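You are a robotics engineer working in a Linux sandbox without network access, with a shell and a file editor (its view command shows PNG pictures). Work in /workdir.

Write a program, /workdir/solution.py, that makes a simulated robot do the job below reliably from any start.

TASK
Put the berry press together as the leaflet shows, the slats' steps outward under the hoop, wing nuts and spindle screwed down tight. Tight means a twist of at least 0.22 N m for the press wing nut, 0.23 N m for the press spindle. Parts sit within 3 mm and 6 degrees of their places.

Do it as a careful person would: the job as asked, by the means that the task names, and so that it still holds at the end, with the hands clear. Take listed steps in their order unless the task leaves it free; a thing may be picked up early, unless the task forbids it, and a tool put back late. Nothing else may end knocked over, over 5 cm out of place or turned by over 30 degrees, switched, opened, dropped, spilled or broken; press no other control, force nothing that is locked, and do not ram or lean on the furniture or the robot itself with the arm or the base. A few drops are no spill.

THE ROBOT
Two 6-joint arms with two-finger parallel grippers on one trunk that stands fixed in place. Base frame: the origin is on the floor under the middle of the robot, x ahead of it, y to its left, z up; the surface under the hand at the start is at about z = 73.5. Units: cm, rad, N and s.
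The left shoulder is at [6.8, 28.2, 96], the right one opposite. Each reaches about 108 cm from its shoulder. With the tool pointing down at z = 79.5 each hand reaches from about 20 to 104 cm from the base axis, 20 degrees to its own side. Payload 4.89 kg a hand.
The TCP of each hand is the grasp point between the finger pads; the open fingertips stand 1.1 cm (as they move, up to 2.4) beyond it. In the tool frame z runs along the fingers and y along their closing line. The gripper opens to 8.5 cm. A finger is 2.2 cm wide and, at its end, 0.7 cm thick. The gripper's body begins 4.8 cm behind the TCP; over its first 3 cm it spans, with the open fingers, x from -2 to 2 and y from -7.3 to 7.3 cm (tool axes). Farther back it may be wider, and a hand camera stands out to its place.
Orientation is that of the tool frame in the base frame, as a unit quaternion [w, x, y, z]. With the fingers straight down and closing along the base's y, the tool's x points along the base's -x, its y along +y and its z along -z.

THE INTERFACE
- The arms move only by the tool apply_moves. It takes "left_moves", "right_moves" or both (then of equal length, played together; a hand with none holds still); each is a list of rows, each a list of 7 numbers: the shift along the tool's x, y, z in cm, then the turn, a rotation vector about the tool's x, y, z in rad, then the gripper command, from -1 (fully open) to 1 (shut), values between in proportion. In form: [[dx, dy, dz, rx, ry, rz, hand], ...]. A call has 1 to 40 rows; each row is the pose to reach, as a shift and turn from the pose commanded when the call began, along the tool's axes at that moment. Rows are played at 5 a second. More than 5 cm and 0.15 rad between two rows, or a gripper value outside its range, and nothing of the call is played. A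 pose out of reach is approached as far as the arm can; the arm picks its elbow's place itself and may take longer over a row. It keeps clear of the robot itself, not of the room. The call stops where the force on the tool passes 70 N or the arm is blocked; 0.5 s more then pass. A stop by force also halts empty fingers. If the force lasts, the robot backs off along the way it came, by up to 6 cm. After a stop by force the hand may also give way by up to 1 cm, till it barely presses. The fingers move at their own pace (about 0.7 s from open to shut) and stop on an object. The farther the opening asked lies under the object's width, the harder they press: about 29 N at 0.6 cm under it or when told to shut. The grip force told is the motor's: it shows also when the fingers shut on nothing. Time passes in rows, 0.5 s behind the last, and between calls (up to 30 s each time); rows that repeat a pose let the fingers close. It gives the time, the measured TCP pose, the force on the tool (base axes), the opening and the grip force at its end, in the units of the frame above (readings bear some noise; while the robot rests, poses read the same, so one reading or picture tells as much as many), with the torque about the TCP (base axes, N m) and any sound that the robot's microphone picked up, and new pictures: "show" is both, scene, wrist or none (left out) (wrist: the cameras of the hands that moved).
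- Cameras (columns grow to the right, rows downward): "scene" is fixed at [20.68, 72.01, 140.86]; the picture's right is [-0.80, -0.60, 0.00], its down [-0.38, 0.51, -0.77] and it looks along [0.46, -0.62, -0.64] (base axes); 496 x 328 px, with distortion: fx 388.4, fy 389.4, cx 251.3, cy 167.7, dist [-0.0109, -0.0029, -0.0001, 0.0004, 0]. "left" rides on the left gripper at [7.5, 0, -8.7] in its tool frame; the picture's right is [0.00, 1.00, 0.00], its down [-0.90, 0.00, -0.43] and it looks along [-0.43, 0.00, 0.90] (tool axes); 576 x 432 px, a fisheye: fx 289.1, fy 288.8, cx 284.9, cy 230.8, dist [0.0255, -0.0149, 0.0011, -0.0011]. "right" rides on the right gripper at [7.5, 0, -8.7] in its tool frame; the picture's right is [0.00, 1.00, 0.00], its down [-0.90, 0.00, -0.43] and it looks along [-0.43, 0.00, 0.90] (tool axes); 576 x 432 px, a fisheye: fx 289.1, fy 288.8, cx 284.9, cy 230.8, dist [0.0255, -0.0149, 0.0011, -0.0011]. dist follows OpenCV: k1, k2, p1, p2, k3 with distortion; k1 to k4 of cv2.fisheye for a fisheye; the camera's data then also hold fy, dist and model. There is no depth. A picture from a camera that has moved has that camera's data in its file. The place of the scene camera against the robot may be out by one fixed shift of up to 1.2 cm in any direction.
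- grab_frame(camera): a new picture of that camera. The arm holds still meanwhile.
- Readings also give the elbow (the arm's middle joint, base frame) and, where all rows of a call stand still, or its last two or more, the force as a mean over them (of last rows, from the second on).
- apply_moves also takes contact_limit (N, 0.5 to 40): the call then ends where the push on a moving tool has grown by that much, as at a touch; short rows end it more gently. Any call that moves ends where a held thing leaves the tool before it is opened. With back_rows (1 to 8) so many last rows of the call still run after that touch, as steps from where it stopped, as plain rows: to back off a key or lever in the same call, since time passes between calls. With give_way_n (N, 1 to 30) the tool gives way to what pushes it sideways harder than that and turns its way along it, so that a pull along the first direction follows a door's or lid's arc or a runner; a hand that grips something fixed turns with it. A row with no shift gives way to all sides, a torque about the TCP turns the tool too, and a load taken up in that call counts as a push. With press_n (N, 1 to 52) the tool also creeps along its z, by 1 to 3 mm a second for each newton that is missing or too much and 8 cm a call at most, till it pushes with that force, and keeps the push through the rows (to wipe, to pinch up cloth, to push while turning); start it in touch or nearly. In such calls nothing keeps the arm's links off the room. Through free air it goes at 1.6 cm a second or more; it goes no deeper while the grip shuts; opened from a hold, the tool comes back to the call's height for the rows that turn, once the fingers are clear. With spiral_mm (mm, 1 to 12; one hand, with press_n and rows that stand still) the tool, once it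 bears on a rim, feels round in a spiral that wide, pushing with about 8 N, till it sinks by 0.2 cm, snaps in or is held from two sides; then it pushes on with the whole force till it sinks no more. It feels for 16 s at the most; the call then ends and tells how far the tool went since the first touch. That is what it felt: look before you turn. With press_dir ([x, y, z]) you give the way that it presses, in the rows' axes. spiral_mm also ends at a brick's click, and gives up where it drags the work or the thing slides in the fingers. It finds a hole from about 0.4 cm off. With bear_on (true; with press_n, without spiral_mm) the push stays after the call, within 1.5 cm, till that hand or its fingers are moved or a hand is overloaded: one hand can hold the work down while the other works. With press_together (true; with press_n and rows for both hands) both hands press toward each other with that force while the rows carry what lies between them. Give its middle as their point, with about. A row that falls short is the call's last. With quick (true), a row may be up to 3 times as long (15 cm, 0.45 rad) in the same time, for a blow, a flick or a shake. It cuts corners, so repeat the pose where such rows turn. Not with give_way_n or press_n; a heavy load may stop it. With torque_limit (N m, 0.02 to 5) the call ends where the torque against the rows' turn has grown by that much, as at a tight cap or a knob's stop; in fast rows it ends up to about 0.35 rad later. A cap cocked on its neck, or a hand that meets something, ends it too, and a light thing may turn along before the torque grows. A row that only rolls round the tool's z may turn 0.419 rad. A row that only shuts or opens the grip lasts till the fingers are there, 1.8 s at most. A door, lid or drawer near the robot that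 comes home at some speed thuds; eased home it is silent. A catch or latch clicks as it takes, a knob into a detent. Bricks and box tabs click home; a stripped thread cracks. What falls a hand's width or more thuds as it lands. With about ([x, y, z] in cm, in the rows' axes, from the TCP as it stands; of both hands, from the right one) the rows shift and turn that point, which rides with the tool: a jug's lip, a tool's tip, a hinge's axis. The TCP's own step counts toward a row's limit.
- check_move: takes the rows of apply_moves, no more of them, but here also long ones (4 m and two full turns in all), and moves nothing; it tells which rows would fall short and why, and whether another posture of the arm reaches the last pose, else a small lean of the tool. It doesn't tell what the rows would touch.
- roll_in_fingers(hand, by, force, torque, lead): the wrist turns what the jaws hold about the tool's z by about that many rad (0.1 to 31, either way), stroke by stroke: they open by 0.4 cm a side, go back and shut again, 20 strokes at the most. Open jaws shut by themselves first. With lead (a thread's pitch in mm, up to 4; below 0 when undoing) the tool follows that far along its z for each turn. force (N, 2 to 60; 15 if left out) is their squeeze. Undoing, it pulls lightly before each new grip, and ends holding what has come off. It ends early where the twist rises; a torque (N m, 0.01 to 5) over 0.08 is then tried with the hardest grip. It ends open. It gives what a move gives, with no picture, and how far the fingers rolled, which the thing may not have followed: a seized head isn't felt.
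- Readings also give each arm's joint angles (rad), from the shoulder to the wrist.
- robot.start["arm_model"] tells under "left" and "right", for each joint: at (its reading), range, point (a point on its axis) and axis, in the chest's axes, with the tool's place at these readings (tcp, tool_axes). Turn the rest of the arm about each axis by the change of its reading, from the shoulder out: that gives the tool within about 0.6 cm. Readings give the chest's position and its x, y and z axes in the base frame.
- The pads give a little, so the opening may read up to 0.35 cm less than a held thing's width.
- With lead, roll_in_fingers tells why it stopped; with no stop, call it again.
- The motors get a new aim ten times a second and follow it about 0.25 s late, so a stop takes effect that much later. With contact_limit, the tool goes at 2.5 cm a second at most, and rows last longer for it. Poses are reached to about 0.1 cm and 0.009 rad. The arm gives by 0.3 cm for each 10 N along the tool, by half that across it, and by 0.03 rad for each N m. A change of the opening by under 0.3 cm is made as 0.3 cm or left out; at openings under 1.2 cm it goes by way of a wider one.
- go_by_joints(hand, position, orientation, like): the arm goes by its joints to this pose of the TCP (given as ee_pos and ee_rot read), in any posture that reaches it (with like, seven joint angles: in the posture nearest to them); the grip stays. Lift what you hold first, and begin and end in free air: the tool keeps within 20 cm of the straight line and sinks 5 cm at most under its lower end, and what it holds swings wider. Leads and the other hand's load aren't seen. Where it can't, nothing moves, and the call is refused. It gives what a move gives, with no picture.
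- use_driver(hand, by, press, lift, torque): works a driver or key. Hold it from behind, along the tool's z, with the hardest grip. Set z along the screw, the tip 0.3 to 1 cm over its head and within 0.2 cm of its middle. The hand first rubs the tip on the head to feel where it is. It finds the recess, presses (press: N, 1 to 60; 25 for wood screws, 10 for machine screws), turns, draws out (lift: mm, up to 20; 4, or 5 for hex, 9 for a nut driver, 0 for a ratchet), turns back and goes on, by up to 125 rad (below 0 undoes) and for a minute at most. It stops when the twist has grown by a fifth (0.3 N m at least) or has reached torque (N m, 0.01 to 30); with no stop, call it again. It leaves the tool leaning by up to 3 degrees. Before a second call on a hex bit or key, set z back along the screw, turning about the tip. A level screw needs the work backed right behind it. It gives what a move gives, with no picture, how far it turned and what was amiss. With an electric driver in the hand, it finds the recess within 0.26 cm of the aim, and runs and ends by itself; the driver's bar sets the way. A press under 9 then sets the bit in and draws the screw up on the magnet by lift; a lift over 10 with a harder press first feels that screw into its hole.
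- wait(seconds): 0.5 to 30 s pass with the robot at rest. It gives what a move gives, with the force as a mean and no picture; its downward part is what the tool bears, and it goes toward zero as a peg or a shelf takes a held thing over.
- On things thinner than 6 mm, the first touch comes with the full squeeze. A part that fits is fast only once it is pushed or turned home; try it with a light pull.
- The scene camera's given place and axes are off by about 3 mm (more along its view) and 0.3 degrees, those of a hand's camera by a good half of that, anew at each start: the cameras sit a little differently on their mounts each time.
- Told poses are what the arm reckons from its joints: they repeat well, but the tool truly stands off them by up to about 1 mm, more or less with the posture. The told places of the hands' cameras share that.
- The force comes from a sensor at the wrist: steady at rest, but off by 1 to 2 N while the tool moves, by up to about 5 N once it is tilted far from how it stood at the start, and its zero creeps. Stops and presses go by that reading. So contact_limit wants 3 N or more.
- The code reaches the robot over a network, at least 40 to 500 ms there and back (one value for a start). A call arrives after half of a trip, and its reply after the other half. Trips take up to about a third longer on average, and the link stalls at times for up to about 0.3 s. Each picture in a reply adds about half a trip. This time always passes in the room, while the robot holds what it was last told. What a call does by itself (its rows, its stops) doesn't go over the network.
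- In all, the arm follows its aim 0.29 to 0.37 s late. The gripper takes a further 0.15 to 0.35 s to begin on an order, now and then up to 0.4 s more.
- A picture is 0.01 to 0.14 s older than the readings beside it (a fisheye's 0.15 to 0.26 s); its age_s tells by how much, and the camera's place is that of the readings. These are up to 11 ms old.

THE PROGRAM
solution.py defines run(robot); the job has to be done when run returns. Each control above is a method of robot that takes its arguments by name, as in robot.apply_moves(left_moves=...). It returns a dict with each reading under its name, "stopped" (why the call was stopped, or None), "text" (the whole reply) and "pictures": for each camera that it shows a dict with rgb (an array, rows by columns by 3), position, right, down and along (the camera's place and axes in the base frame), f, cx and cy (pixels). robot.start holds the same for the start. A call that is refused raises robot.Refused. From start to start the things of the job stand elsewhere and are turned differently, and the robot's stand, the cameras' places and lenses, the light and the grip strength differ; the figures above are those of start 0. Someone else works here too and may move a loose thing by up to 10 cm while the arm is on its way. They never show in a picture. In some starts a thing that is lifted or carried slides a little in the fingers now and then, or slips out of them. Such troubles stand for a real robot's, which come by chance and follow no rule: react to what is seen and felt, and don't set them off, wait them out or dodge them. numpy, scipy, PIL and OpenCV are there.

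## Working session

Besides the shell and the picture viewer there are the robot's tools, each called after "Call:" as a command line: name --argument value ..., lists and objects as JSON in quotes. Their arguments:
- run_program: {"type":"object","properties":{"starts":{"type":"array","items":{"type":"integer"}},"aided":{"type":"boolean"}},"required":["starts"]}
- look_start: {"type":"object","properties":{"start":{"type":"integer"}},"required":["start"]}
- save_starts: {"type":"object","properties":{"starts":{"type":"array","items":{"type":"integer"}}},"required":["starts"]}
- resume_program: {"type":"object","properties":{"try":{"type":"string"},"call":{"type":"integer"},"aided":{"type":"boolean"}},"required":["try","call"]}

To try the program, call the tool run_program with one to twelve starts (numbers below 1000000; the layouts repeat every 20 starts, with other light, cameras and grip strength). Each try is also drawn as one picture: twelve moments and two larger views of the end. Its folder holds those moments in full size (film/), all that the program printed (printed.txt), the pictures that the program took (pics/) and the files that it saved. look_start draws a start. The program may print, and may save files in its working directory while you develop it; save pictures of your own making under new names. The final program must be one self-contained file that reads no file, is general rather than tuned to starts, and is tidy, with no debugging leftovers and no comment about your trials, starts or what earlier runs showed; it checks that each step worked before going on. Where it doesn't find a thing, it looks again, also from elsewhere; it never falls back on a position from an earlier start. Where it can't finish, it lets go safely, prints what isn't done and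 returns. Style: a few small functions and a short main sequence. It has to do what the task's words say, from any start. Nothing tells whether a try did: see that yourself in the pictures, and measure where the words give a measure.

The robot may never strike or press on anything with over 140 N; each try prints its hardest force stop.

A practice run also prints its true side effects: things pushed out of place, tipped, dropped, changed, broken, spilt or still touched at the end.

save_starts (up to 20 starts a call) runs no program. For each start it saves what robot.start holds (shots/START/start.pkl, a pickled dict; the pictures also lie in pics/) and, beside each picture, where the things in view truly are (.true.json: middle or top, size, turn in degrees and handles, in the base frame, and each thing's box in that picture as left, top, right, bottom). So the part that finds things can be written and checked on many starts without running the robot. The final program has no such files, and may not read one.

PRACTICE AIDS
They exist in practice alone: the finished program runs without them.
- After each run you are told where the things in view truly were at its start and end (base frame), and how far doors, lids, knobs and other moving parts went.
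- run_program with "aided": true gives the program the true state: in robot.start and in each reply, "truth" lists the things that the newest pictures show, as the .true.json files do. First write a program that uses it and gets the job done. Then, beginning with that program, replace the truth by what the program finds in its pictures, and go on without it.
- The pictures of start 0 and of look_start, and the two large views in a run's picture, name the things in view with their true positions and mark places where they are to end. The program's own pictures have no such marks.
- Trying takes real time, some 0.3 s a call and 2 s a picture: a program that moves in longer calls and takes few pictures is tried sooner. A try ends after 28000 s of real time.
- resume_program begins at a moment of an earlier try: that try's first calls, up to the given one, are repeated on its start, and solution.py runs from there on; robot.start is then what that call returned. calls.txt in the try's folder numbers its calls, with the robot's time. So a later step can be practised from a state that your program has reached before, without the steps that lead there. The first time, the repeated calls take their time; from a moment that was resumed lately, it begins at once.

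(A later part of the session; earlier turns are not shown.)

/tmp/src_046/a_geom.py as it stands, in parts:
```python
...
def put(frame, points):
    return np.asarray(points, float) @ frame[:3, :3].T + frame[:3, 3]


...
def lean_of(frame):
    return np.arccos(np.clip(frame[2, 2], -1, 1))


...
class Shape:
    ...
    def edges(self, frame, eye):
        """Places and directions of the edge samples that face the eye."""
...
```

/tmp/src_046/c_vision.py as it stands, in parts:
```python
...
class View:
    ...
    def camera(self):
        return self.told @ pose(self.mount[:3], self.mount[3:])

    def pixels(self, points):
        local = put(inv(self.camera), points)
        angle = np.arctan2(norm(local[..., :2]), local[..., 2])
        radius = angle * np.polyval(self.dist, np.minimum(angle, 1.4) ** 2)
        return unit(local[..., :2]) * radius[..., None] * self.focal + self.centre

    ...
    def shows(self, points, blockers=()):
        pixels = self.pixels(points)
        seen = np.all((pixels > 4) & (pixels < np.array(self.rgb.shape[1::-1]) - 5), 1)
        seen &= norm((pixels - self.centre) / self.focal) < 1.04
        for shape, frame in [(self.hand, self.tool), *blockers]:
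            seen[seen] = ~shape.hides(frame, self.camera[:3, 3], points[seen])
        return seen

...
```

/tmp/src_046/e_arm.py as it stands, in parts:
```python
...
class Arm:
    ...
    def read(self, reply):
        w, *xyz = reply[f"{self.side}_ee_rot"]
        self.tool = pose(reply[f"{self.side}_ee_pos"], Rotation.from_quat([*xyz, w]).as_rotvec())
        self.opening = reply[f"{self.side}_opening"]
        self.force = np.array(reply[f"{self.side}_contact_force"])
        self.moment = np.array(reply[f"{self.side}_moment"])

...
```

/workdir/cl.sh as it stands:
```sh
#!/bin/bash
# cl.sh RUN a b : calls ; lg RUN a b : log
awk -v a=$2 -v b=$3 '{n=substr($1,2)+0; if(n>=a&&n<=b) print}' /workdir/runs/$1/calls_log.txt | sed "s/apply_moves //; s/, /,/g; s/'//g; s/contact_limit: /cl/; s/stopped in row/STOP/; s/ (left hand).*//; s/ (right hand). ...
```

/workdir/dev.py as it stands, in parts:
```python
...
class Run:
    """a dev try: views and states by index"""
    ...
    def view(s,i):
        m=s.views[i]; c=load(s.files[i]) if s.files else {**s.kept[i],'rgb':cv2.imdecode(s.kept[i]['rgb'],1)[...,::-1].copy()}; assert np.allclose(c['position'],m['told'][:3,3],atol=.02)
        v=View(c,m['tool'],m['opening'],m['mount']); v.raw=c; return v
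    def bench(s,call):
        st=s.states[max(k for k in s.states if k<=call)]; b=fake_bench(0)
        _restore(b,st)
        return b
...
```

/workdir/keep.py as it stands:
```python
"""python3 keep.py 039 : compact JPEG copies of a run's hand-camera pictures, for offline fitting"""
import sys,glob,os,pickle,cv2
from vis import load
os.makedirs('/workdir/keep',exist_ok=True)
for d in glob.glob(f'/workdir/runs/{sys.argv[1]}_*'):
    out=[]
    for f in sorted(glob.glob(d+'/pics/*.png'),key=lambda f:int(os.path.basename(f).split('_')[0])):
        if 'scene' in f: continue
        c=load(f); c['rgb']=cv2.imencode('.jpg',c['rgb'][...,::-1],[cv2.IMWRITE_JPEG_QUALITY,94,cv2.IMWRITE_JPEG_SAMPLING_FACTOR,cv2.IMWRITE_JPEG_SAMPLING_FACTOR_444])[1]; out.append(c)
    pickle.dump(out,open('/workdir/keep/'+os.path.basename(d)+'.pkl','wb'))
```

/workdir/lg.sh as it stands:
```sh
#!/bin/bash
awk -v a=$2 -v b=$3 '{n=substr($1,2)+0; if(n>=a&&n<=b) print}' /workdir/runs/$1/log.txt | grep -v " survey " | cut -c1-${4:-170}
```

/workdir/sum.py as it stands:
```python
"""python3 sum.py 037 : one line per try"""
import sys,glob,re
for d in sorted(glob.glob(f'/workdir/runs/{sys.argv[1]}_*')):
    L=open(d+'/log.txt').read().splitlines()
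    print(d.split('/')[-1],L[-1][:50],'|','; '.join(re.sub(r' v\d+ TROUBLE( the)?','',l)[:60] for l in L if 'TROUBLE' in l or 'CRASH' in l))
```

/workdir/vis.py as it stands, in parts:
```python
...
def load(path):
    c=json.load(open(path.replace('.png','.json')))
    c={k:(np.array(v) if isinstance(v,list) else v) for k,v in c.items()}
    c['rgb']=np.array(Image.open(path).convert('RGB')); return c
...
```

```bash
cd /workdir; python3 keep.py 046; python3 sum.py 046; df -h /workdir | tail -1
```

```text
046_start24 c657 v146 END real 5016.38 cpu 532.05 | c338 wing nut slipped out of the fingers; c372 wing nut slipped out of the fingers
046_start25 c790 v149 END real 5651.52 cpu 846.95 | c327 wing nut slipped out of the fingers; c595 fingers missed the wing nut
046_start27 c849 v162 END real 5926.45 cpu 625.22 | c566 spindle does not go into its place; c610 spindle does not go into its place; c654 spindle does not go into its place; c655 left arm fell short of its goal; c656 left arm fell short of its goal
046_start28 c623 v129 END real 5144.28 cpu 474.22 | 
046_start29 c985 v253 END real 9013.28 cpu 2959.90 | c162 slat slipped out of the fingers; c238 slat slipped out of the fingers; c331 no hand gets a good hold of the slat; c371 slat slipped out of the fingers; c783 spindle is not where it was; c808 no spindle was found; c884 spindle does not get tight; c911 no spindle was found; c935 no spindle was found; c958 no spindle was found; c983 no spindle was found
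046_start30 c756 v166 END real 6509.00 cpu 952.57 | c131 slat slipped out of the fingers; c303 plunger is not where it was; c394 pillar does not go all the way down
046_start31 c756 v205 END real 6177.55 cpu 1351.64 | c209 hoop slipped out of the fingers; c369 wing nut slipped out of the fingers; c415 fingers missed the wing nut; c539 wing nut had to be pushed into the open; c576 wing nut had to be pushed into the open; c612 wing nut had to be pushed into the open; c647 wing nut had to be pushed into the open; c677 no hand gets at the wing nut; c702 no hand gets at the wing nut; c728 no hand gets at the wing nut; c754 no hand gets at the wing nut
046_start32 c782 v159 END real 5965.71 cpu 739.23 | c202 hoop is not where it was; c656 spindle does not go into its place
046_start33 c618 v127 END real 4834.05 cpu 456.58 | 
046_start34 c623 v124 END real 4649.29 cpu 472.57 | 
046_start35 c687 v153 END real 6145.06 cpu 864.23 | c167 slat slipped out of the fingers; c575 spindle slipped out of the fingers
046_start36 c609 v125 END real 4416.64 cpu 461.35 | 
/dev/vda        252G  4.3G   77G   6% /
```

View /workdir/runs/046_start29/film.png

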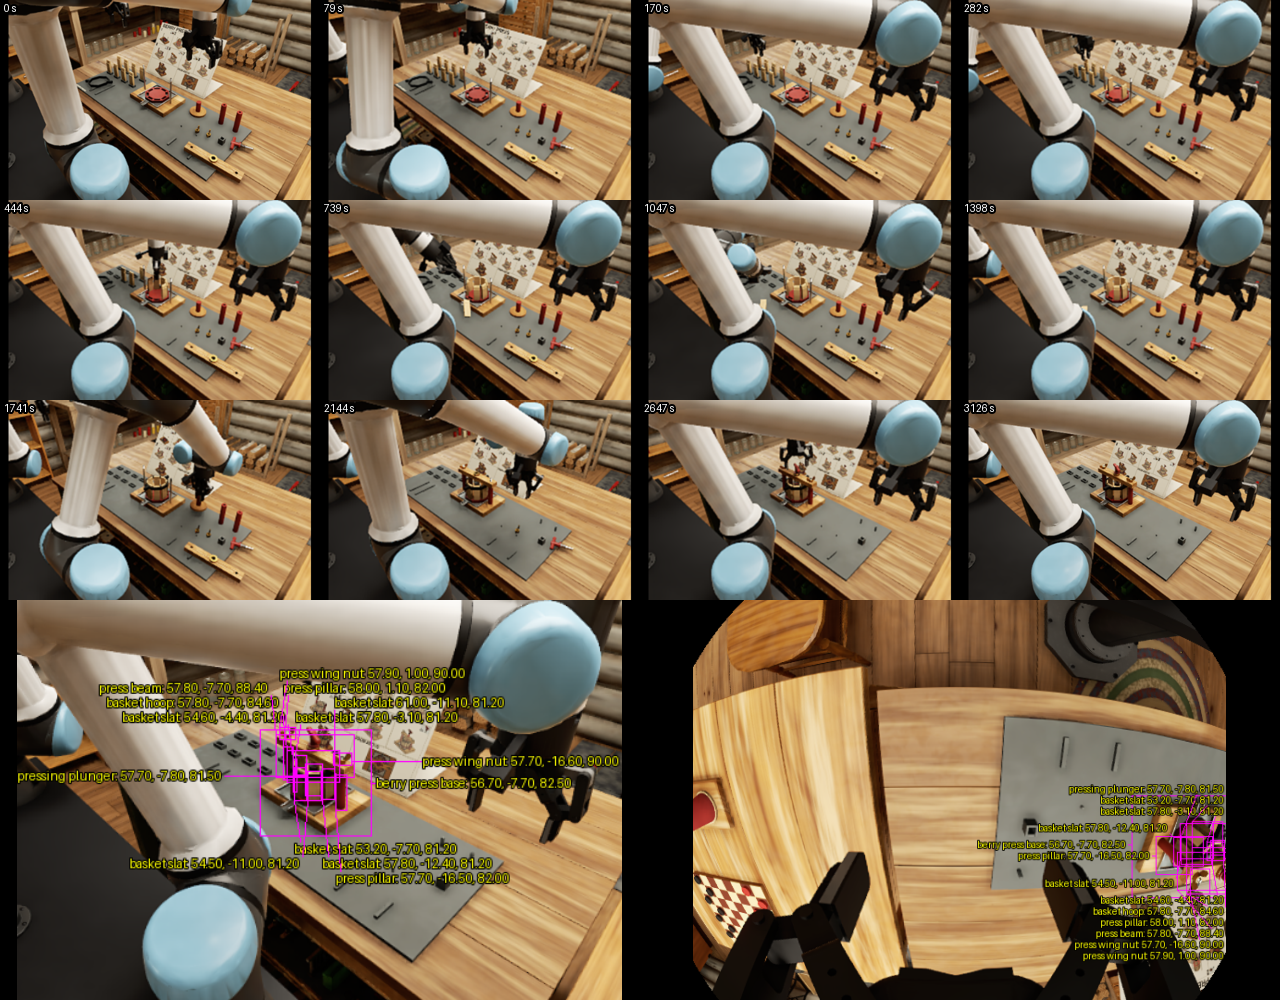

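```bash
cd /workdir; ./lg.sh 046_start29 755 912 170 | grep -v " base \| miss \| at " 
```

```text
c756 v189 placed 14 wing nut [-0.02 -0.03 -0.] 0.01 0.65 0.98
c756 v189 PLAN spindle 15.94 False right [0.39 1.51 5.82]r[-104.3 -51.6 -180.] 2.50
c762 v192 sight spindle right [59.15 -57.09 75.06]r[-161.7 -2.5 89.2] [-0.01 -0.09 -0.06]d[3.6 -5.6 -0.4] 0.60
c765 v192 gripped [0.05 0.04 0.03]d[0.1 0. -0.] 2.59 [2.3 1.1 0.6]
c767 v193 held spindle [-0.11 -0.01 0.85]d[-0.1 11.4 0.2] 0.48 2.59
c767 v193 set down spindle 1.48 [57.88 -7.79 86.65]r[-45.7 -0. -0.]
c769 v194 held spindle [0.01 -0. 0.01]d[-0. -0. -0.] 0.48 2.59
c771 v195 held spindle [-0.01 -0. -0.01]d[-0. 0. 0.] 0.43 2.59
c773 v195 lowered [-0.08 0.05 2.2]d[0.1 0.2 0.2] [-1.7 -2.3 -1.6] [0.25 -0.1 -0.14]
c774 v195 lowered [0.02 0.09 -0.39]d[0.1 0. 0.2] [-1.5 -1.2 -1.] [0.25 -0.2 -0.1]
c776 v195 PLAN spindle -0.09 True left [0. 0. 8.84]r[0. 0. 180.] 1.60
c783 v197 sight spindle left [58.34 -7.88 86.57]r[125.4 3.2 -2.7] [0.46 -0.1 -0.08]d[-0.7 -4.1 -8.8] 0.30
c783 v197 TROUBLE the spindle is not where it was
c792 v200 placed 8 hoop [0.02 0.07 -0.12] 0.75 0.50 0.92
c808 v206 strays spindle [0.49]
c808 v206 TROUBLE no spindle was found
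c814 v209 placed 8 hoop [0.02 0.07 -0.11] 0.28 0.49 0.92
c831 v215 strays spindle [0.52, 0.2]
c831 v215 PLAN spindle -0.05 True left [0. 0. 8.84]r[0. 0. 180.] 1.60
c837 v217 sight spindle left [57.88 -7.74 84.92]r[117.8 0. -0.1] [-0.18 -0.2 -0.02]d[-1.5 2.3 1.9] 0.52
c840 v217 gripped [0.02 -0.04 -0.03]d[-0.3 0.1 -0.2] 1.59 [1.1 0.8 -1.3]
c840 v217 straighten [-0.01 -0.04 -0.27]d[-0. 0.1 -0.]
c842 v217 lowered [0.01 -0.04 0.24]d[-0.3 0. -0.2] [1.3 0.6 -1.5] [-0.09 0.14 0.01]
c843 v217 stroke 0.21 0.21 [-2.5 3.9 6.3] [-0.17 0.33 0.03] 1.59
c849 v217 stroke 0.10 0.02 [-2.1 4.7 5.9] [0.01 0.27 -0.01] 1.59
c854 v217 stroke 0.10 0.13 [0.7 0.7 8.3] [-0.13 0.22 0.06] 1.55
c859 v217 stroke 0.10 0.17 [-0.7 -0.9 7.1] [0. 0.18 0.04] 1.55
c864 v217 stroke 0.10 0.16 [0.5 0.3 6.7] [-0.06 0.32 0.01] 1.55
c869 v217 stroke 0.10 0.16 [-0.2 0.1 6.5] [-0.17 0.23 0.] 1.55
c874 v217 stroke 0.10 0.15 [1.5 0.9 6.4] [-0.08 0.2 0.03] 1.55
c879 v217 stroke 0.10 0.15 [0.4 -0.3 6.3] [-0.01 0.32 0.03] 1.55
c884 v217 TROUBLE the spindle does not get tight
c894 v220 placed 8 hoop [0.01 0.07 -0.13] 0.33 0.53 1.00
c911 v226 strays spindle [0.46]
c911 v226 TROUBLE no spindle was found
```

```bash
cd /workdir; cat truths.py | head -30; cat > fin.py <<'E'
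"""python3 fin.py 046 : last true misses (aided runs)"""
import sys,glob,pickle,numpy as np
np.set_printoptions(precision=2,suppress=True)
for d in sorted(glob.glob(f'/workdir/runs/{sys.argv[1]}_*')):
    V=pickle.load(open(d+'/dbg.pkl','rb'))['views']; last={}
    for v in V:
        for t in v['truth'] or []: last[t['name']]=t
    if len(sys.argv)>2: print(last['berry press base'])
    b=last['berry press base']; key=[k for k in b if 'mid' in k or 'cent' in k or 'pos' in k][0]; tk=[k for k in b if 'turn' in k or 'yaw' in k][0]
    a=np.radians(b[tk]+90); o=np.array(b[key][:2])+1.09*np.array([np.cos(a),np.sin(a)])
    print(d[-11:],*[f"{n.split()[-1]} {np.array(last[n][key][:2])-o} z{last[n][key][2]}" for n in ('basket hoop','pressing plunger','press beam','press spindle') if n in last])
E
python3 fin.py 046 x | head -2; python3 fin.py 046
```

```text
import json,pickle
def truth(i):
    T={}
    for c in ['scene','right','left']:
        for t in json.load(open(f'shots/{i}/pics/000_{c}.true.json'))['things']:
            T[(t['name'],tuple(t.get('centre',t.get('top',[]))))]=t
    return list(T.values())
if __name__=='__main__':
  for i in range(20):
    d=pickle.load(open(f'shots/{i}/start.pkl','rb'))
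    print('==',i,d['left_ee_pos'],d['right_ee_pos'],d['chest position'],d['chest axes'][0],d['pictures']['scene']['position'])
    T=truth(i)
    sl=[t for t in T if t['name']=='basket slat']
    print('  slats',len(sl),sl[0]['size'],sl[0]['foot_top_z'],[(t['centre'][0],t['centre'][1],int(t['yaw'])) for t in sl])
    if i<6:
      for t in T:
        if t['name']!='basket slat': print('  ',*[v for k,v in t.items() if k!='box'])
{'name': 'berry press base', 'centre': [61.4, -8.6, 82.5], 'size': [23.0, 17.8, 16.2], 'yaw': -90.0, 'tilt': 0, 'foot_top_z': [74.4, 90.6]}
046_start24 hoop [0.11 0.  ] z84.6 plunger [ 0.11 -0.1 ] z81.5 beam [0.11 0.1 ] z88.4
046_start24 hoop [0.11 0.  ] z84.6 plunger [ 0.11 -0.1 ] z81.5 beam [0.11 0.1 ] z88.4
046_start25 hoop [ 0.11 -0.11] z84.6 plunger [0.01 0.09] z81.5 beam [0.01 0.09] z88.4 spindle [ -5.59 -43.21] z76.0
046_start27 hoop [ 0.01 -0.08] z84.6 plunger [0.11 0.02] z81.5 beam [ 0.01 -0.08] z88.4
046_start28 hoop [-0.09  0.04] z84.6 plunger [-0.29 -0.06] z81.5 beam [0.01 0.04] z88.4
046_start29 hoop [0.01 0.02] z84.6 plunger [-0.09 -0.08] z81.5 beam [0.01 0.02] z88.4
046_start30 hoop [-0.09 -0.02] z84.6 plunger [-0.19 -0.02] z81.5 beam [ 0.01 -0.02] z88.4 spindle [  6.51 -46.22] z74.7
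046_start31 hoop [ 0.01 -0.2 ] z84.6 plunger [-0.09 -0.1 ] z81.5 beam [ 0.01 -0.1 ] z88.4
046_start32 hoop [-0.09 -0.02] z84.6 plunger [-0.09  0.08] z81.5 beam [0.01 0.08] z88.4 spindle [ -7.19 -38.92] z75.8
046_start33 hoop [0.01 0.1 ] z84.6 plunger [0.01 0.1 ] z81.5 beam [-0.09  0.  ] z88.4
046_start34 hoop [0.11 0.  ] z84.6 plunger [-0.09  0.  ] z81.5 beam [ 0.01 -0.1 ] z88.4
046_start35 hoop [-0.09 -0.1 ] z84.6 plunger [-0.29  0.  ] z81.5 beam [-0.09  0.  ] z88.4 spindle [ 10.91 -28.5 ] z75.9
046_start36 hoop [0.11 0.  ] z84.6 plunger [0.01 0.  ] z81.5 beam [-0.09  0.1 ] z88.4 spindle [ -9.19 -41.2 ] z75.9
```

```bash
cd /workdir; cat > trk.py <<'E'
import sys,pickle,numpy as np
V=pickle.load(open(f'/workdir/runs/{sys.argv[1]}/dbg.pkl','rb'))['views']; prev=None
for i,v in enumerate(V):
    T={t['name']:t for t in v['truth'] or []}
    s=' | '.join(f"{n.split()[-1]} {T[n]['centre']} y{T[n]['yaw']} t{T[n]['tilt']}" for n in T if any(k in n for k in sys.argv[3:]))
    if s!=prev and v['call']>=int(sys.argv[2]) and s.count('|')>=len(sys.argv)-4: print(f"c{v['call']} v{i}",s); prev=s
E
for s in 28 35 30; do python3 trk.py 046_start$s 220 base plunger | tail -12; grep -h "placed 9\|centre\|PLAN [pbws][lieip]" runs/046_start$s/log.txt | grep -v slat| cut -c1-90; done
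```

```text
c231 v72 base [76.4, 1.5, 82.5] y-90.0 t0 | plunger [83.0, -21.0, 77.5] y-90.0 t0
c245 v76 base [76.4, 1.5, 82.5] y-90.0 t0 | plunger [83.0, -20.9, 81.0] y-90.0 t0
c247 v77 base [76.4, 1.5, 82.5] y-90.0 t0 | plunger [77.4, 1.6, 94.9] y-54.0 t0
c249 v78 base [76.4, 1.5, 82.5] y-90.0 t0 | plunger [77.4, 1.5, 89.6] y-54.0 t0
c253 v79 base [76.4, 1.5, 82.5] y-90.0 t0 | plunger [77.5, 1.6, 81.5] y-54.0 t0
c255 v80 base [76.4, 1.5, 82.5] y-90.0 t0 | plunger [77.4, 1.5, 81.6] y-54.0 t0
c258 v81 base [76.4, 1.5, 82.5] y-90.0 t0 | plunger [77.4, 1.5, 81.5] y-54.0 t0
c519 v114 base [76.4, 1.5, 82.5] y-90.0 t0 | plunger [77.3, 1.5, 81.5] y-54.0 t0
c543 v121 base [76.2, 1.5, 82.5] y-90.0 t0 | plunger [77.1, 1.5, 81.5] y-54.0 t0
c615 v126 base [76.0, 1.6, 82.5] y-92.0 t0 | plunger [76.8, 1.5, 81.5] y-56.0 t0
c231 v72 centre [0.04 -0.02 -0.1]d[0. -0.1 -0.] [-0.5 -0.1 0.7]
c234 v73 PLAN plunger -0.22 True right [0. 0. 6.52]r[0. 0. 180.] 2.10
c253 v79 centre [0.1 0.1 -0.]d[0.1 -0.2 -0.1] [-0.6 0.3 4.3]
c255 v80 centre [-0.05 0.02 0.08]d[0.3 -0.2 -0.1] [-0.8 0.4 -0.1]
c258 v81 placed 9 plunger [-0.06 0.02 -0.02] 0.28 0.69 1.00
c258 v81 PLAN pillar 1.88 True right [0.45 0. 9.65]r[0. 17.2 180.] 2.15
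c277 v87 PLAN pillar 0.61 True right [0. 0. 9.72]r[0. 0. 180.] 2.15
c296 v93 PLAN beam -0.25 True right [0. 0. 2.55]r[0. 0. 180.] 3.40
c315 v99 PLAN wing nut 7.65 False right [-0. 0. 2.78]r[90. 0. 180.] 4.15
c330 v102 PLAN wing nut 1.67 True left [0. 0. 2.78]r[0. 0. 180.] 1.80
c421 v108 PLAN wing nut 1.52 True right [0. 0. 2.78]r[0. 0. 180.] 1.80
c519 v114 PLAN spindle 17.24 False right [0. 1.56 5.82]r[90. 51.6 180.] 2.50
c539 v120 PLAN spindle -0.05 True left [0. 0. 8.84]r[0. 0. 180.] 1.60
c223 v76 base [57.6, 4.4, 82.5] y-90.0 t0 | plunger [65.6, -15.3, 77.5] y-173.0 t0
c296 v92 base [57.6, 4.4, 82.5] y-90.0 t0 | plunger [65.6, -15.3, 81.0] y-173.0 t0
c298 v93 base [57.6, 4.4, 82.5] y-90.0 t0 | plunger [58.5, 4.5, 94.8] y-172.0 t0
c300 v94 base [57.6, 4.4, 82.5] y-90.0 t0 | plunger [58.5, 4.5, 89.5] y-172.0 t0
c304 v95 base [57.6, 4.4, 82.5] y-90.0 t0 | plunger [58.5, 4.5, 81.5] y-172.0 t0
c458 v120 base [57.5, 4.4, 82.5] y-90.0 t0 | plunger [58.5, 4.5, 81.5] y-172.0 t0
c561 v128 base [57.6, 4.5, 82.5] y-90.0 t0 | plunger [58.5, 4.5, 81.5] y-172.0 t0
c621 v148 base [57.5, 4.5, 82.5] y-90.0 t0 | plunger [58.4, 4.5, 81.5] y-172.0 t0
c679 v150 base [57.6, 4.5, 82.5] y-90.0 t0 | plunger [58.4, 4.5, 81.5] y-172.0 t0
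c284 v88 centre [-0.03 0.04 0.03]d[0.1 1.1 -0.] [0.8 -1.1 -0.6]
c287 v89 PLAN plunger -0.20 True left [0. 0. 6.52]r[0. 0. 180.] 2.10
c304 v95 centre [0.04 0.03 -0.02]d[0.3 -0.1 0.] [0.2 -0.4 0.2]
c307 v96 placed 9 plunger [-0.04 0.03 -0.04] 0.14 0.79 1.00
c307 v96 PLAN pillar 0.55 True right [0. 0. 9.72]r[0. 0. 180.] 2.15
c329 v102 PLAN pillar 0.62 True right [0. 0. 9.72]r[0. 0. 180.] 2.15
c349 v108 PLAN beam -0.24 True left [0. 0. 2.55]r[0. 0. 180.] 3.40
c370 v114 PLAN wing nut 1.56 True right [0. 0. 2.78]r[0. 0. 180.] 1.80
c458 v120 PLAN wing nut 1.59 True left [0. 0. 2.78]r[0. 0. 180.] 1.80
c561 v128 PLAN spindle 18.04 False right [-0.39 1.51 5.82]r[104.3 51.6 180.] 2.50
c597 v141 PLAN spindle 17.31 False right [0.39 1.51 5.82]r[75.7 51.6 180.] 2.50
c617 v147 PLAN spindle -0.09 True left [0. 0. 8.84]r[0. 0. 180.] 1.60
c303 v92 base [71.7, 5.9, 82.5] y-89.0 t0 | plunger [73.3, -19.9, 77.5] y54.0 t0
c335 v104 base [71.7, 5.9, 82.5] y-89.0 t0 | plunger [73.2, -20.0, 81.0] y54.0 t0
c338 v105 base [71.7, 5.9, 82.5] y-89.0 t0 | plunger [72.7, 5.7, 94.7] y92.0 t0
c340 v106 base [71.7, 5.9, 82.5] y-89.0 t0 | plunger [72.8, 5.8, 89.6] y92.0 t0
c344 v107 base [71.7, 5.9, 82.5] y-89.0 t0 | plunger [72.8, 5.8, 81.5] y92.0 t0
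c346 v108 base [71.7, 5.9, 82.5] y-89.0 t0 | plunger [72.7, 5.9, 81.5] y92.0 t0
c403 v121 base [71.8, 6.0, 82.5] y-89.0 t0 | plunger [72.8, 6.0, 81.5] y93.0 t0
c454 v136 base [71.8, 6.0, 82.5] y-89.0 t0 | plunger [72.8, 5.9, 81.5] y93.0 t0
c571 v148 base [71.9, 6.0, 82.5] y-89.0 t0 | plunger [72.8, 5.9, 81.5] y93.0 t0
c664 v154 base [71.9, 5.9, 82.5] y-89.0 t0 | plunger [72.8, 5.9, 81.5] y93.0 t0
c691 v161 base [71.8, 5.9, 82.5] y-89.0 t0 | plunger [72.8, 5.9, 81.5] y93.0 t0
c748 v163 base [71.9, 5.9, 82.5] y-89.0 t0 | plunger [72.8, 5.9, 81.5] y93.0 t0
c292 v88 centre [0.02 0.07 -0.12]d[0.3 0.1 0.2] [1. -0.3 3.2]
c294 v89 centre [-0.05 0.01 -0.12]d[0.4 -0.1 -0.] [0.9 0.1 0.6]
c297 v90 PLAN plunger -0.19 True right [0. 0. 6.52]r[0. 0. 180.] 2.10
c326 v101 PLAN plunger -0.24 True right [0. 0. 6.52]r[0. 0. 180.] 2.10
c344 v107 centre [0.09 -0.13 -0.06]d[-0.1 -0. 0.3] [-1.1 -0.3 6.5]
c346 v108 centre [-0.04 -0.02 -0.04]d[-0.4 -0.1 0.1] [1.3 -0.5 0.5]
c349 v109 placed 9 plunger [-0.09 -0.01 -0.05] 0.17 0.73 1.00
c349 v109 PLAN pillar 1.88 True right [0.45 0. 9.65]r[0. 17.2 180.] 2.15
c368 v115 PLAN pillar 0.61 True right [0. 0. 9.72]r[0. 0. 180.] 2.15
c424 v129 PLAN pillar 8.13 True left [1.09 0. 9.26]r[0. 45.8 180.] 2.15
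c454 v136 PLAN beam -0.29 True right [0. 0. 2.55]r[0. 0. 180.] 3.40
c479 v142 PLAN wing nut 1.66 True left [0. 0. 2.78]r[0. 0. 180.] 1.80
c571 v148 PLAN wing nut 1.55 True right [0. 0. 2.78]r[0. 0. 180.] 1.80
c664 v154 PLAN spindle 16.62 False right [0. 1.56 5.82]r[90. 51.6 180.] 2.50
c686 v160 PLAN spindle -0.05 True left [0. 0. 8.84]r[0. 0. 180.] 1.60
```

```bash
cd /workdir; ./lg.sh 046_start28 519 560 220| grep -v " miss "; ./cl.sh 046_start28 528 556; grep -h "TEXT" runs/046_start28/log.txt | grep -i "force\|70" | cut -c1-250 | head
```

```text
c519 v114 base [-0.03 -0.06 -0.]d[0. 0. -0.2] 0.70
c519 v114 placed 14 wing nut [-0.02 -0.01 0.] 0.01 0.68 1.00
c519 v114 PLAN spindle 17.24 False right [0. 1.56 5.82]r[90. 51.6 180.] 2.50
c525 v117 sight spindle right [78.05 -39.27 75.64]r[-27.7 12.8 99.] [0.29 -0. -1.18]d[-5.9 8.2 0.3] 0.57
c528 v117 gripped [0.14 0.03 -0.01]d[-0.1 -0.2 0.2] 2.56 [-2. -1.7 0.2]
c530 v118 held spindle [-0.27 0.11 0.14]d[-1.2 -0.7 0.7] 0.54 2.56
c530 v118 set down spindle 3.35 [77.5 1.45 86.79]r[89.9 -0. -0.]
c532 v119 held spindle [0.08 -0.13 -0.14]d[0. 2.3 -2.3] 0.57 2.56
c532 v119 base [0.12 0.03 0.]d[0. -0. -0.1] 0.60
c534 v120 held spindle [-0. -0. -0.]d[0. 0. -0.] 0.60 2.56
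c534 v120 base [0.02 -0.03 0.]d[-0. -0. -0.2] 0.62
c536 v120 lowered [0.01 0.02 2.23]d[-0. -0.2 0.1] [-1. 1.7 -0.1] [-0.13 0. -0.13]
c537 v120 TEXT ['stops so far: 1, the hardest at 70 N', 'stopped in row 7 (right hand): the force on the tool passed its limit at 70 N (the readings are from after the stop); the commanded pose is now the measured one']
c537 v120 lowered [0.02 0.15 0.2]d[0.1 -0.1 0.3] [0.2 2.5 -3.9] [-0.13 0.06 -0.18]
c538 v120 TEXT ['stops so far: 1, the hardest at 70 N']
c539 v120 TEXT ['stops so far: 1, the hardest at 70 N']
c539 v120 PLAN spindle -0.05 True left [0. 0. 8.84]r[0. 0. 180.] 1.60
c540 v120 TEXT ['stops so far: 1, the hardest at 70 N']
c541 v120 TEXT ['stops so far: 1, the hardest at 70 N']
c542 v120 TEXT ['stops so far: 1, the hardest at 70 N']
c544 v121 TEXT ['stops so far: 1, the hardest at 70 N']
c545 v122 base [-0.26 0.15 0.]d[0. 0. 0.2] 0.68
c545 v122 sight spindle left [77.37 2.1 87.18]r[98.2 -3.9 -0.8] [-0.14 0.65 0.39]d[4. -0.5 8.3] 0.54
c546 v122 TEXT ['stops so far: 1, the hardest at 70 N']
c547 v122 TEXT ['stops so far: 1, the hardest at 70 N']
c548 v122 TEXT ['stops so far: 1, the hardest at 70 N']
c548 v122 gripped [0.04 -0.09 0.05]d[0.1 0.2 0.7] 1.60 [1.1 0.2 0.7]
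c549 v122 TEXT ['stops so far: 1, the hardest at 70 N']
c550 v123 held spindle [-0.24 0.03 -0.04]d[-0.1 -4. -0.1] 0.44 1.60
c551 v123 TEXT ['stops so far: 1, the hardest at 70 N']
c552 v124 held spindle [-0.42 0.03 -0.05]d[-0.1 -5.6 0.2] 0.52 1.60
c552 v124 base [-0.04 0.05 0.]d[0. -0. 0.1] 0.74
c553 v124 TEXT ['stops so far: 1, the hardest at 70 N']
c554 v125 held spindle [-0. -0.01 0.]d[0. 0. 0.] 0.56 1.60
c554 v125 base [0.04 -0.03 0.]d[0. -0. -0.] 0.69
c555 v125 TEXT ['stops so far: 1, the hardest at 70 N']
c556 v125 TEXT ['stops so far: 1, the hardest at 70 N']
c556 v125 lowered [0.03 -0.05 5.13]d[0. 0.2 0.6] [1.2 0.1 0.7] [-0.03 0.11 -0.06]
c557 v125 TEXT ['stops so far: 1, the hardest at 70 N']
c558 v125 TEXT ['stops so far: 1, the hardest at 70 N']
c558 v125 lowered [0.03 -0.02 5.14]d[-0.3 -0.2 -0.] [0.7 -0.1 0.7] [0. 0.08 -0.05]
c559 v125 TEXT ['stops so far: 1, the hardest at 70 N']
c560 v125 TEXT ['stops so far: 1, the hardest at 70 N']
c560 v125 lowered [-0.05 -0.02 4.17]d[0. 0.2 -0.] [0.6 0. -0.7] [-0.02 0.1 -0.04]
c528 t1559.8 right n3 {} p[75.56,-44.63,76.44] q1.541 f[-2.0,-1.7,0.2] m[0.07,-0.23,-0.19] o2.56 g44.0 
c529 t1562.7 right n9 {cl7} p[75.55,-44.63,79.91] q1.541 f[-2.2,-2.0,-1.7] m[0.2,-0.25,-0.2] o2.56 g44.2 
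c531 t1575.8 right n32 {} p[75.52,1.51,97.77] q0.335 f[-1.2,1.7,-0.2] m[-0.15,-0.02,-0.14] o2.56 g43.7 
c533 t1582.7 right n4 {} p[75.56,1.52,95.94] q0.356 f[-1.0,1.6,-0.5] m[-0.12,-0.03,-0.11] o2.56 g44.2 
c535 t1588.7 right n1 {} p[75.59,1.52,95.67] q0.365 f[-0.6,2.0,-0.4] m[-0.15,0.01,-0.15] o2.56 g43.1 
c536 t1591.7 right n10 {cl4} p[75.63,1.52,94.6] q0.365 f[-1.0,1.7,-0.1] m[-0.13,0.0,-0.13] o2.56 g43.7 
c537 t1594.0 right n15 {cl3} p[75.65,1.62,92.58] q0.365 f[0.2,2.5,-3.9] m[-0.13,0.06,-0.18] o2.56 g43.3 STOP 7
c538 t1595.8 right n3 {} p[75.6,1.62,92.74] q0.363 f[-0.6,2.1,0.5] m[-0.17,-0.01,-0.19] o3.46 g0.0 
c539 t1597.8 right n4 {} p[71.99,1.7,95.44] q0.386 f[-0.2,2.2,0.4] m[-0.16,-0.01,-0.2] o3.46 g0.0 
c540 t1603.8 right n23 {} p[41.05,-58.86,105.98] q-0.805 f[0.2,0.8,0.0] m[-0.1,0.02,-0.02] o3.46 g0.0 
c541 t1609.8 left n22 {} p[77.86,1.73,103.91] q-1.216 f[0.9,0.3,0.1] m[-0.09,0.15,-0.02] o3.36 g0.0 
c542 t1611.4 left n3 {} p[77.86,1.74,103.9] q-1.216 f[0.5,0.2,0.5] m[-0.08,0.08,-0.03] o3.36 g0.1 
c544 t1613.8 left n3 {} p[77.62,1.42,98.92] q-1.213 f[0.9,0.0,0.3] m[0.0,0.13,-0.01] o3.36 g0.0 
c546 t1618.0 left n2 {} p[77.42,1.48,97.99] q-1.051 f[1.1,-0.1,0.2] m[-0.02,0.15,-0.01] o3.36 g0.0 
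c547 t1620.1 left n5 {cl6} p[77.37,1.39,96.05] q-1.051 f[0.9,0.0,0.2] m[-0.02,0.14,0.0] o3.36 g0.1 
c548 t1622.4 left n3 {} p[77.37,1.39,96.05] q-1.044 f[1.1,0.2,0.7] m[-0.04,0.14,-0.01] o1.6 g44.3 
c549 t1625.3 left n9 {cl7} p[77.35,1.44,99.52] q-1.044 f[1.0,0.5,-0.9] m[-0.08,0.17,-0.01] o1.6 g44.0 
c551 t1637.6 left n32 {} p[77.2,1.86,101.01] q2.695 f[0.8,0.1,-0.9] m[-0.03,0.13,-0.04] o1.6 g43.2 
c553 t1644.5 left n4 {} p[76.81,2.22,99.23] q2.697 f[1.1,0.2,-0.9] m[-0.02,0.17,-0.05] o1.6 g43.8 
c555 t1650.4 left n1 {} p[76.9,2.15,98.9] q2.697 f[0.5,0.2,-0.5] m[-0.02,0.1,-0.02] o1.6 g43.5 
c556 t1652.6 left n10 {cl4} p[76.89,2.15,98.76] q2.697 f[1.2,0.1,0.7] m[-0.03,0.11,-0.06] o1.6 g43.7 STOP 6
c537 v120 TEXT ['stops so far: 1, the hardest at 70 N', 'stopped in row 7 (right hand): the force on the tool passed its limit at 70 N (the readings are from after the stop); the commanded pose is now the measured one']
c538 v120 TEXT ['stops so far: 1, the hardest at 70 N']
c539 v120 TEXT ['stops so far: 1, the hardest at 70 N']
c540 v120 TEXT ['stops so far: 1, the hardest at 70 N']
c541 v120 TEXT ['stops so far: 1, the hardest at 70 N']
c542 v120 TEXT ['stops so far: 1, the hardest at 70 N']
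c544 v121 TEXT ['stops so far: 1, the hardest at 70 N']
c546 v122 TEXT ['stops so far: 1, the hardest at 70 N']
c547 v122 TEXT ['stops so far: 1, the hardest at 70 N']
c548 v122 TEXT ['stops so far: 1, the hardest at 70 N']
```

```bash
cd /workdir; ./lg.sh 046_start27 495 575 150| grep -v " base " | head -50; ./lg.sh 046_start27 652 790 150| grep -v " base \| miss " | head -50
```

```text
c496 v113 sight spindle right [58.73 -44.74 76.28]r[-62. -0.3 -96.9] [0.03 -0.19 0.32]d[-3.5 -0.1 1.8] 0.57
c499 v113 gripped [0.01 -0.02 -0.03]d[0. -0.1 0.3] 2.56 [0.4 0.5 -0.4]
c501 v114 held spindle [-0.04 0.1 0.12]d[-1.5 1.6 0.1] 0.60 2.56
c501 v114 set down spindle 3.08 [72.5 -3.57 86.8]r[-45. 0. 0.]
c504 v115 held spindle [0.09 0. -0.14]d[-0. 0.4 0.1] 0.60 2.56
c504 v115 miss [0.59 0.17 -1.66]d[0.2 -0.4 -0.8] lag [0. 0. 0.]d[0. 0.1 0.3]
c506 v116 held spindle [0. 0.01 0.]d[-0. -0. 0.] 0.68 2.56
c506 v116 miss [-0.05 -0. -0.02]d[0.1 -0. -0.5] lag [0.04 -0.02 0.03]d[-0.1 0. 0.4]
c508 v116 lowered [0.01 -0.02 2.22]d[-0.1 0. 0.5] [-2.3 -1.5 1.] [-0.05 -0.02 -0.02]
c509 v116 lowered [0.02 -0.03 0.16]d[-0.2 -0. 0.5] [-1.6 -1.6 -1.9] [-0.08 -0.07 -0.06]
c511 v116 PLAN spindle -0.09 True left [0. 0. 8.84]r[0. 0. 180.] 1.60
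c517 v118 sight spindle left [72.2 -3.16 87.24]r[140.7 -4. -1.4] [-0.3 0.41 0.45]d[3.7 2.1 5.8] 0.59
c520 v118 gripped [0.01 0.01 0.]d[-0. 0.3 -0.3] 1.60 [0.9 1.2 1.6]
c522 v119 held spindle [-0.47 0. -0.02]d[-0.2 -6.3 -4.2] 0.45 1.60
c524 v120 held spindle [0.6 0.17 -0.32]d[-0.8 3.5 3.5] 0.53 1.60
c524 v120 miss [-0.33 0.55 -2.13]d[2.9 1.8 3.8] lag [0.08 -0.02 0.01]d[0. 0.1 -0.]
c526 v121 held spindle [0. -0.01 0.]d[-0. 0. -0.] 0.57 1.60
c526 v121 miss [0.02 -0.07 -0.05]d[-0.1 -0.2 -0.1] lag [0.03 0.04 0.06]d[0.1 0.2 -0.]
c528 v121 lowered [0.06 0.03 5.56]d[-0.1 0.1 0.] [1.2 -0.1 1.6] [0.01 0.01 -0.02]
c530 v121 lowered [-0.1 -0.11 5.53]d[-0.1 0.1 0.] [1.7 -1.2 0.8] [0.06 0.13 -0.02]
c532 v121 lowered [0.01 0.05 5.54]d[0.1 -0.3 -0.3] [0.9 -0.7 1.8] [0.02 0.05 -0.02]
c534 v121 lowered [0.11 0.14 5.51]d[-0.1 -0.2 0.2] [1.7 -0.2 0.6] [-0.05 0.14 -0.02]
c536 v121 lowered [-0.01 0.02 5.52]d[0.4 0.1 0.2] [1.6 1.3 0.6] [-0.14 0.13 -0.02]
c538 v121 lowered [-0.12 -0.07 5.5]d[-0.4 0.3 -0.4] [1.2 0.4 1.6] [-0.09 0.08 -0.04]
c540 v121 lowered [-0.1 -0.11 5.48]d[-0.3 -0.1 0.2] [1.4 0.2 0.4] [-0.1 0.12 -0.03]
c542 v122 held spindle [-0.13 0.01 -0.15]d[-0. -1.5 0.] 0.49 1.60
c542 v122 miss [0.14 -0.26 -1.86]d[-1.7 -1.3 -0.2] lag [-0. 0.1 -0.01]d[0.6 0.2 0.2]
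c544 v123 held spindle [0. 0. 0.]d[0. -0. 0.] 0.59 1.60
c544 v123 miss [-0.05 -0.13 -0.08]d[-0.5 -0.1 -0.3] lag [0.05 0.06 0.09]d[0.5 0.1 0.3]
c546 v123 lowered [-0.01 0.13 5.63]d[0.3 0.1 0.3] [0.9 -0.2 2.5] [0.01 0.06 -0.01]
c548 v123 lowered [-0.04 -0.1 5.63]d[-0. 0.1 -0.3] [0.4 -1. 0.9] [0.04 0.17 -0.03]
c550 v123 lowered [0.04 -0.01 5.61]d[-0. -0.1 -0.] [1.8 0.8 0.8] [-0.13 0.23 -0.04]
c552 v123 lowered [0.1 0.12 5.62]d[0.2 -0.2 -0.] [1.1 0.2 1.3] [-0.05 0.2 -0.03]
c554 v123 lowered [-0.01 0.1 5.6]d[0.3 -0.2 -0.] [2.5 0.4 1.6] [-0.01 0.19 -0.02]
c556 v123 lowered [-0.03 -0.07 5.59]d[-0.1 0.2 0.2] [2.1 0.9 0.7] [-0.04 0.21 -0.03]
c558 v123 lowered [0.04 0.01 5.59]d[0.1 -0.1 0.2] [1.4 0.7 1.7] [-0.05 0.11 -0.04]
c560 v123 lowered [-0.03 -0.04 5.57]d[-0.2 0.2 -0.3] [1.9 0.5 1.1] [-0.11 0.04 -0.04]
c562 v123 lowered [-0.13 -0.12 5.53]d[-0.3 0.2 0.2] [1.2 0.2 1.3] [-0.17 0.15 -0.04]
c564 v123 lowered [-0. -0.02 5.53]d[0.1 0.1 -0.3] [0.4 0.3 1.1] [-0.1 0.06 -0.02]
c566 v123 lowered [-0. -0.05 5.55]d[-0.1 -0.2 0.1] [1.4 0.4 1.6] [-0.07 0.18 -0.03]
c566 v123 TROUBLE the spindle does not go into its place
c566 v123 set down spindle 0.02 [72.47 -3.46 86.8]r[157.4 -0. -0.]
c568 v124 held spindle [-0.4 0.88 -0.21]d[-7.4 -4.2 0.2] 0.52 1.60
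c568 v124 miss [-0.73 -0.68 -1.9]d[-5.3 6.5 0.5] lag [0.05 0.02 -0.01]d[0.2 0.2 0.2]
c570 v125 held spindle [-0. -0.02 -0.]d[-0. -0. -0.] 0.52 1.60
c570 v125 miss [-0.02 -0.05 -0.1]d[-0.3 -0. 0.1] lag [0.03 0.05 0.1]d[0.3 0. -0.]
c572 v125 lowered [-0.01 0.12 3.66]d[0.3 0. 0.] [1.1 1. 1.3] [-0.1 0.02 0.01]
c574 v125 lowered [0.03 0.16 3.68]d[0.4 0. 0.] [1.2 2.6 2.] [-0.05 0.14 0.]
c652 v131 lowered [-0.01 0.03 3.29]d[0.4 0. 0.1] [0.1 1.1 -1.] [-0.12 0. 0.03]
c654 v131 lowered [-0.07 -0.02 2.53]d[-0.3 0.3 0.1] [0.9 0.8 1.] [-0.09 0.1 0.03]
c654 v131 TROUBLE the spindle does not go into its place
c654 v131 set down spindle 0.43 [72.48 -3.44 86.8]r[-157.4 0. -0.]
c655 v131 TEXT ['left hand out of reach, approached as far as the arm can: row 1 (row 1: joint 3 at its end (1 is at the shoulder); short by 1.7 cm an
c655 v131 TROUBLE the left arm fell short of its goal
c655 v131 set down spindle 0.43 [72.48 -3.44 86.8]r[-157.4 0. -0.]
c656 v131 TEXT ['left hand out of reach, approached as far as the arm can: row 1 (row 1: joint 3 at its end (1 is at the shoulder); short by 0.9 cm an
c656 v131 TROUBLE the left arm fell short of its goal
c656 v131 set down spindle 0.43 [72.48 -3.44 86.8]r[-157.4 0. -0.]
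c658 v132 held spindle [-0.01 -0.01 1.02]d[-0. 3.6 0.2] 0.47 1.55
c660 v133 held spindle [-0. -0.02 -0.]d[0. -0. 0.] 0.53 1.55
c662 v133 lowered [-0.05 0. 2.42]d[0.1 0.3 0.1] [1.6 0.2 1.2] [0.01 0.22 -0.07]
c664 v133 lowered [-0.01 -0.01 2.43]d[-0.1 -0.3 0.1] [1. 0.5 1.] [-0.05 0.08 -0.04]
c666 v133 lowered [-0.08 0.02 2.44]d[0.1 0.3 0.1] [1.3 0.2 1.4] [0.04 0.1 -0.05]
c668 v133 lowered [0.06 -0.04 2.41]d[-0.2 -0. -0.3] [1.2 -0.3 1.4] [0.12 0.09 -0.07]
c670 v133 lowered [-0.01 0. 2.44]d[0.1 0.1 0.2] [0. 0. 1.8] [0.1 -0.06 -0.02]
c672 v133 lowered [-0.04 -0.01 2.42]d[0.1 0. -0.4] [0.9 0.3 0.8] [-0.02 0.08 -0.03]
c674 v133 lowered [-0.03 0.01 2.43]d[0.1 0.1 0.1] [1.3 0.5 0.6] [-0.04 0.14 -0.05]
c676 v134 held spindle [-0. 0.01 -0.]d[-0. -0. 0.] 0.50 1.55
c678 v135 held spindle [0. 0. 0.]d[0. -0. 0.] 0.58 1.55
c680 v135 lowered [0.11 -0.07 2.44]d[-0.3 -0.3 0.1] [0.5 -0.1 1.7] [0.08 0. -0.03]
c682 v135 lowered [-0.09 0.03 2.45]d[0.1 0.1 0.1] [0.8 0.2 1.3] [0.06 0.02 -0.03]
c684 v135 lowered [0.01 0.01 2.44]d[0.1 0.1 0.1] [1.1 0.5 1.4] [-0.03 0.08 -0.06]
c686 v135 lowered [-0.03 0.01 2.43]d[0.1 0.1 0.1] [1.5 0.4 0.8] [-0.04 0.16 -0.05]
c688 v135 lowered [-0.06 -0.06 2.38]d[0.1 0. -0.4] [1.5 0.4 1.4] [0.02 0.16 -0.06]
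c689 v135 lowered [-0.01 -0.04 2.37]d[0.2 -0.1 -0.4] [0.9 0.6 1.8] [0.06 0.09 -0.05]
c690 v135 lowered [-0.02 -0.03 2.37]d[0.2 -0.1 -0.4] [0.6 -0.1 0.3] [0.09 0.04 -0.05]
c701 v138 placed 8 hoop [-0.04 -0.05 -0.1] 0.08 0.57 0.97
c719 v144 PLAN spindle 33.93 False right [0.38 -1.5 3.2]r[-75.7 -90. 0.] 1.34
c725 v147 sight spindle right [82.93 15.69 79.26]r[113.9 -1.9 -121.1] [0.05 0.01 0.01]d[-0.7 0.2 -0.2] 0.59
c728 v147 gripped [0.09 -0.04 0.08]d[0.2 -0.2 0.1] 1.28 [-1.8 -0.8 1.2]
c730 v148 held spindle [-0. -0.01 -0.]d[0. 0. -0.] 0.46 1.28
c730 v148 set down spindle 35.26 [60.37 7.32 76.3]r[135. 0. -98.3]
c732 v148 lowered [0.13 0.01 -0.]d[-0.1 -0. 0.1] [-1.2 0.4 1.1] [-0.01 -0.16 0.03]
c734 v148 PLAN spindle 16.52 False left [0. -1.56 5.82]r[-90. 51.6 180.] 2.50
c743 v151 sight spindle left [60.3 7.37 75.71]r[135. 2.5 -91.1] [-0.19 0.05 -0.59]d[-6.8 3.3 -0.2] 0.63
c746 v151 gripped [0.1 -0.11 -0.02]d[-0.1 -0.1 0.6] 2.60 [0.1 1.7 -0.9]
c748 v152 held spindle [-0.03 0.01 0.08]d[-0.1 2.2 0.1] 0.54 2.60
c748 v152 set down spindle 3.26 [72.5 -3.49 86.8]r[-135.1 0. -0.]
c751 v153 held spindle [0.32 -0.01 -0.33]d[0. 3.6 0.] 0.60 2.60
c753 v154 held spindle [0. -0. -0.]d[-0. -0. 0.] 0.70 2.60
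c755 v154 lowered [0.12 0.08 2.99]d[-0.3 -0.2 0.3] [3.2 -2.1 -0.4] [0.03 0.07 -0.11]
c757 v154 lowered [-0.02 -0.08 2.85]d[-0.1 -0. 0.3] [2.2 -1.4 -2.8] [-0.04 -0.01 -0.08]
c759 v154 lowered [-0. 0.1 3.]d[0.2 0.1 -0.2] [2. -2. -1.5] [-0.05 -0.14 0.03]
c761 v154 lowered [-0.03 -0.06 3.02]d[-0.2 -0.1 -0.3] [2. -1.6 -1.2] [-0.04 -0.09 -0.03]
c763 v154 lowered [0.1 -0.04 2.99]d[0.2 0.1 0.3] [2.6 -2.1 -1.2] [-0.03 -0.03 -0.05]
c765 v154 lowered [-0. -0.03 3.01]d[-0.2 -0.1 -0.3] [2.4 -1.5 -1.4] [-0.08 -0.08 -0.06]
c767 v154 lowered [0.03 -0.01 2.89]d[0.3 0.1 0.3] [1.8 -1.1 -3.1] [-0.07 -0.07 -0.07]
c769 v155 held spindle [-0.09 -0.01 0.19]d[0. -3.8 -0.] 0.64 2.60
```

```bash
cd /workdir; cat > held.py <<'E'
"""python3 held.py RUN v v v ... : held part overlays -> /tmp/a.png"""
import sys
exec(open('dev.py').read())
R=Run('runs/'+sys.argv[1]); ims=[]
for i in map(int,sys.argv[2:]):
    v=R.view(i); b=R.bench(R.views[i]['call']); a=[a for a in b.arms if a.side==R.views[i]['side']][0]
    im=np.ascontiguousarray(np.clip(v.raw['rgb'],0,255).astype(np.uint8))
    im=cv2.resize(im,None,fx=2,fy=2,interpolation=cv2.INTER_CUBIC)
    if a.load:
        p,_=a.load.part.shape.edges(v.tool@a.load.frame,v.camera[:3,3])
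        for q in v.pixels(p[v.shows(p)])*2+0.5: cv2.circle(im,(int(q[0]),int(q[1])),1,(0,255,0),-1)
        f=v.tool@a.load.frame
        print(i,put(f,a.load.part.shape.heart).round(2),round(np.degrees(lean_of(f)),1),[(t['centre'],t['tilt'],t['foot_top_z']) for t in R.views[i]['truth'] or [] if a.load.part.name in t['name']][:2])
    ims.append(im[330:800,400:740])
while len(ims)%3: ims.append(ims[0]*0)
cv2.imwrite('/tmp/a.png',np.vstack([np.hstack(ims[k:k+3]) for k in range(0,len(ims),3)])[...,::-1])
E
python3 held.py 046_start27 119 120 121 122 124 132
```

```text
119 [72.37 -3.43 94.84] 2.7 []
120 [72.69 -3.8  96.62] 3.4 []
121 [72.49 -3.41 94.55] 0.2 []
122 [72.45 -3.32 96.36] 2.1 []
124 [72.74 -3.14 96.35] 8.4 []
132 [72.43 -3.6  95.32] 3.7 []
```

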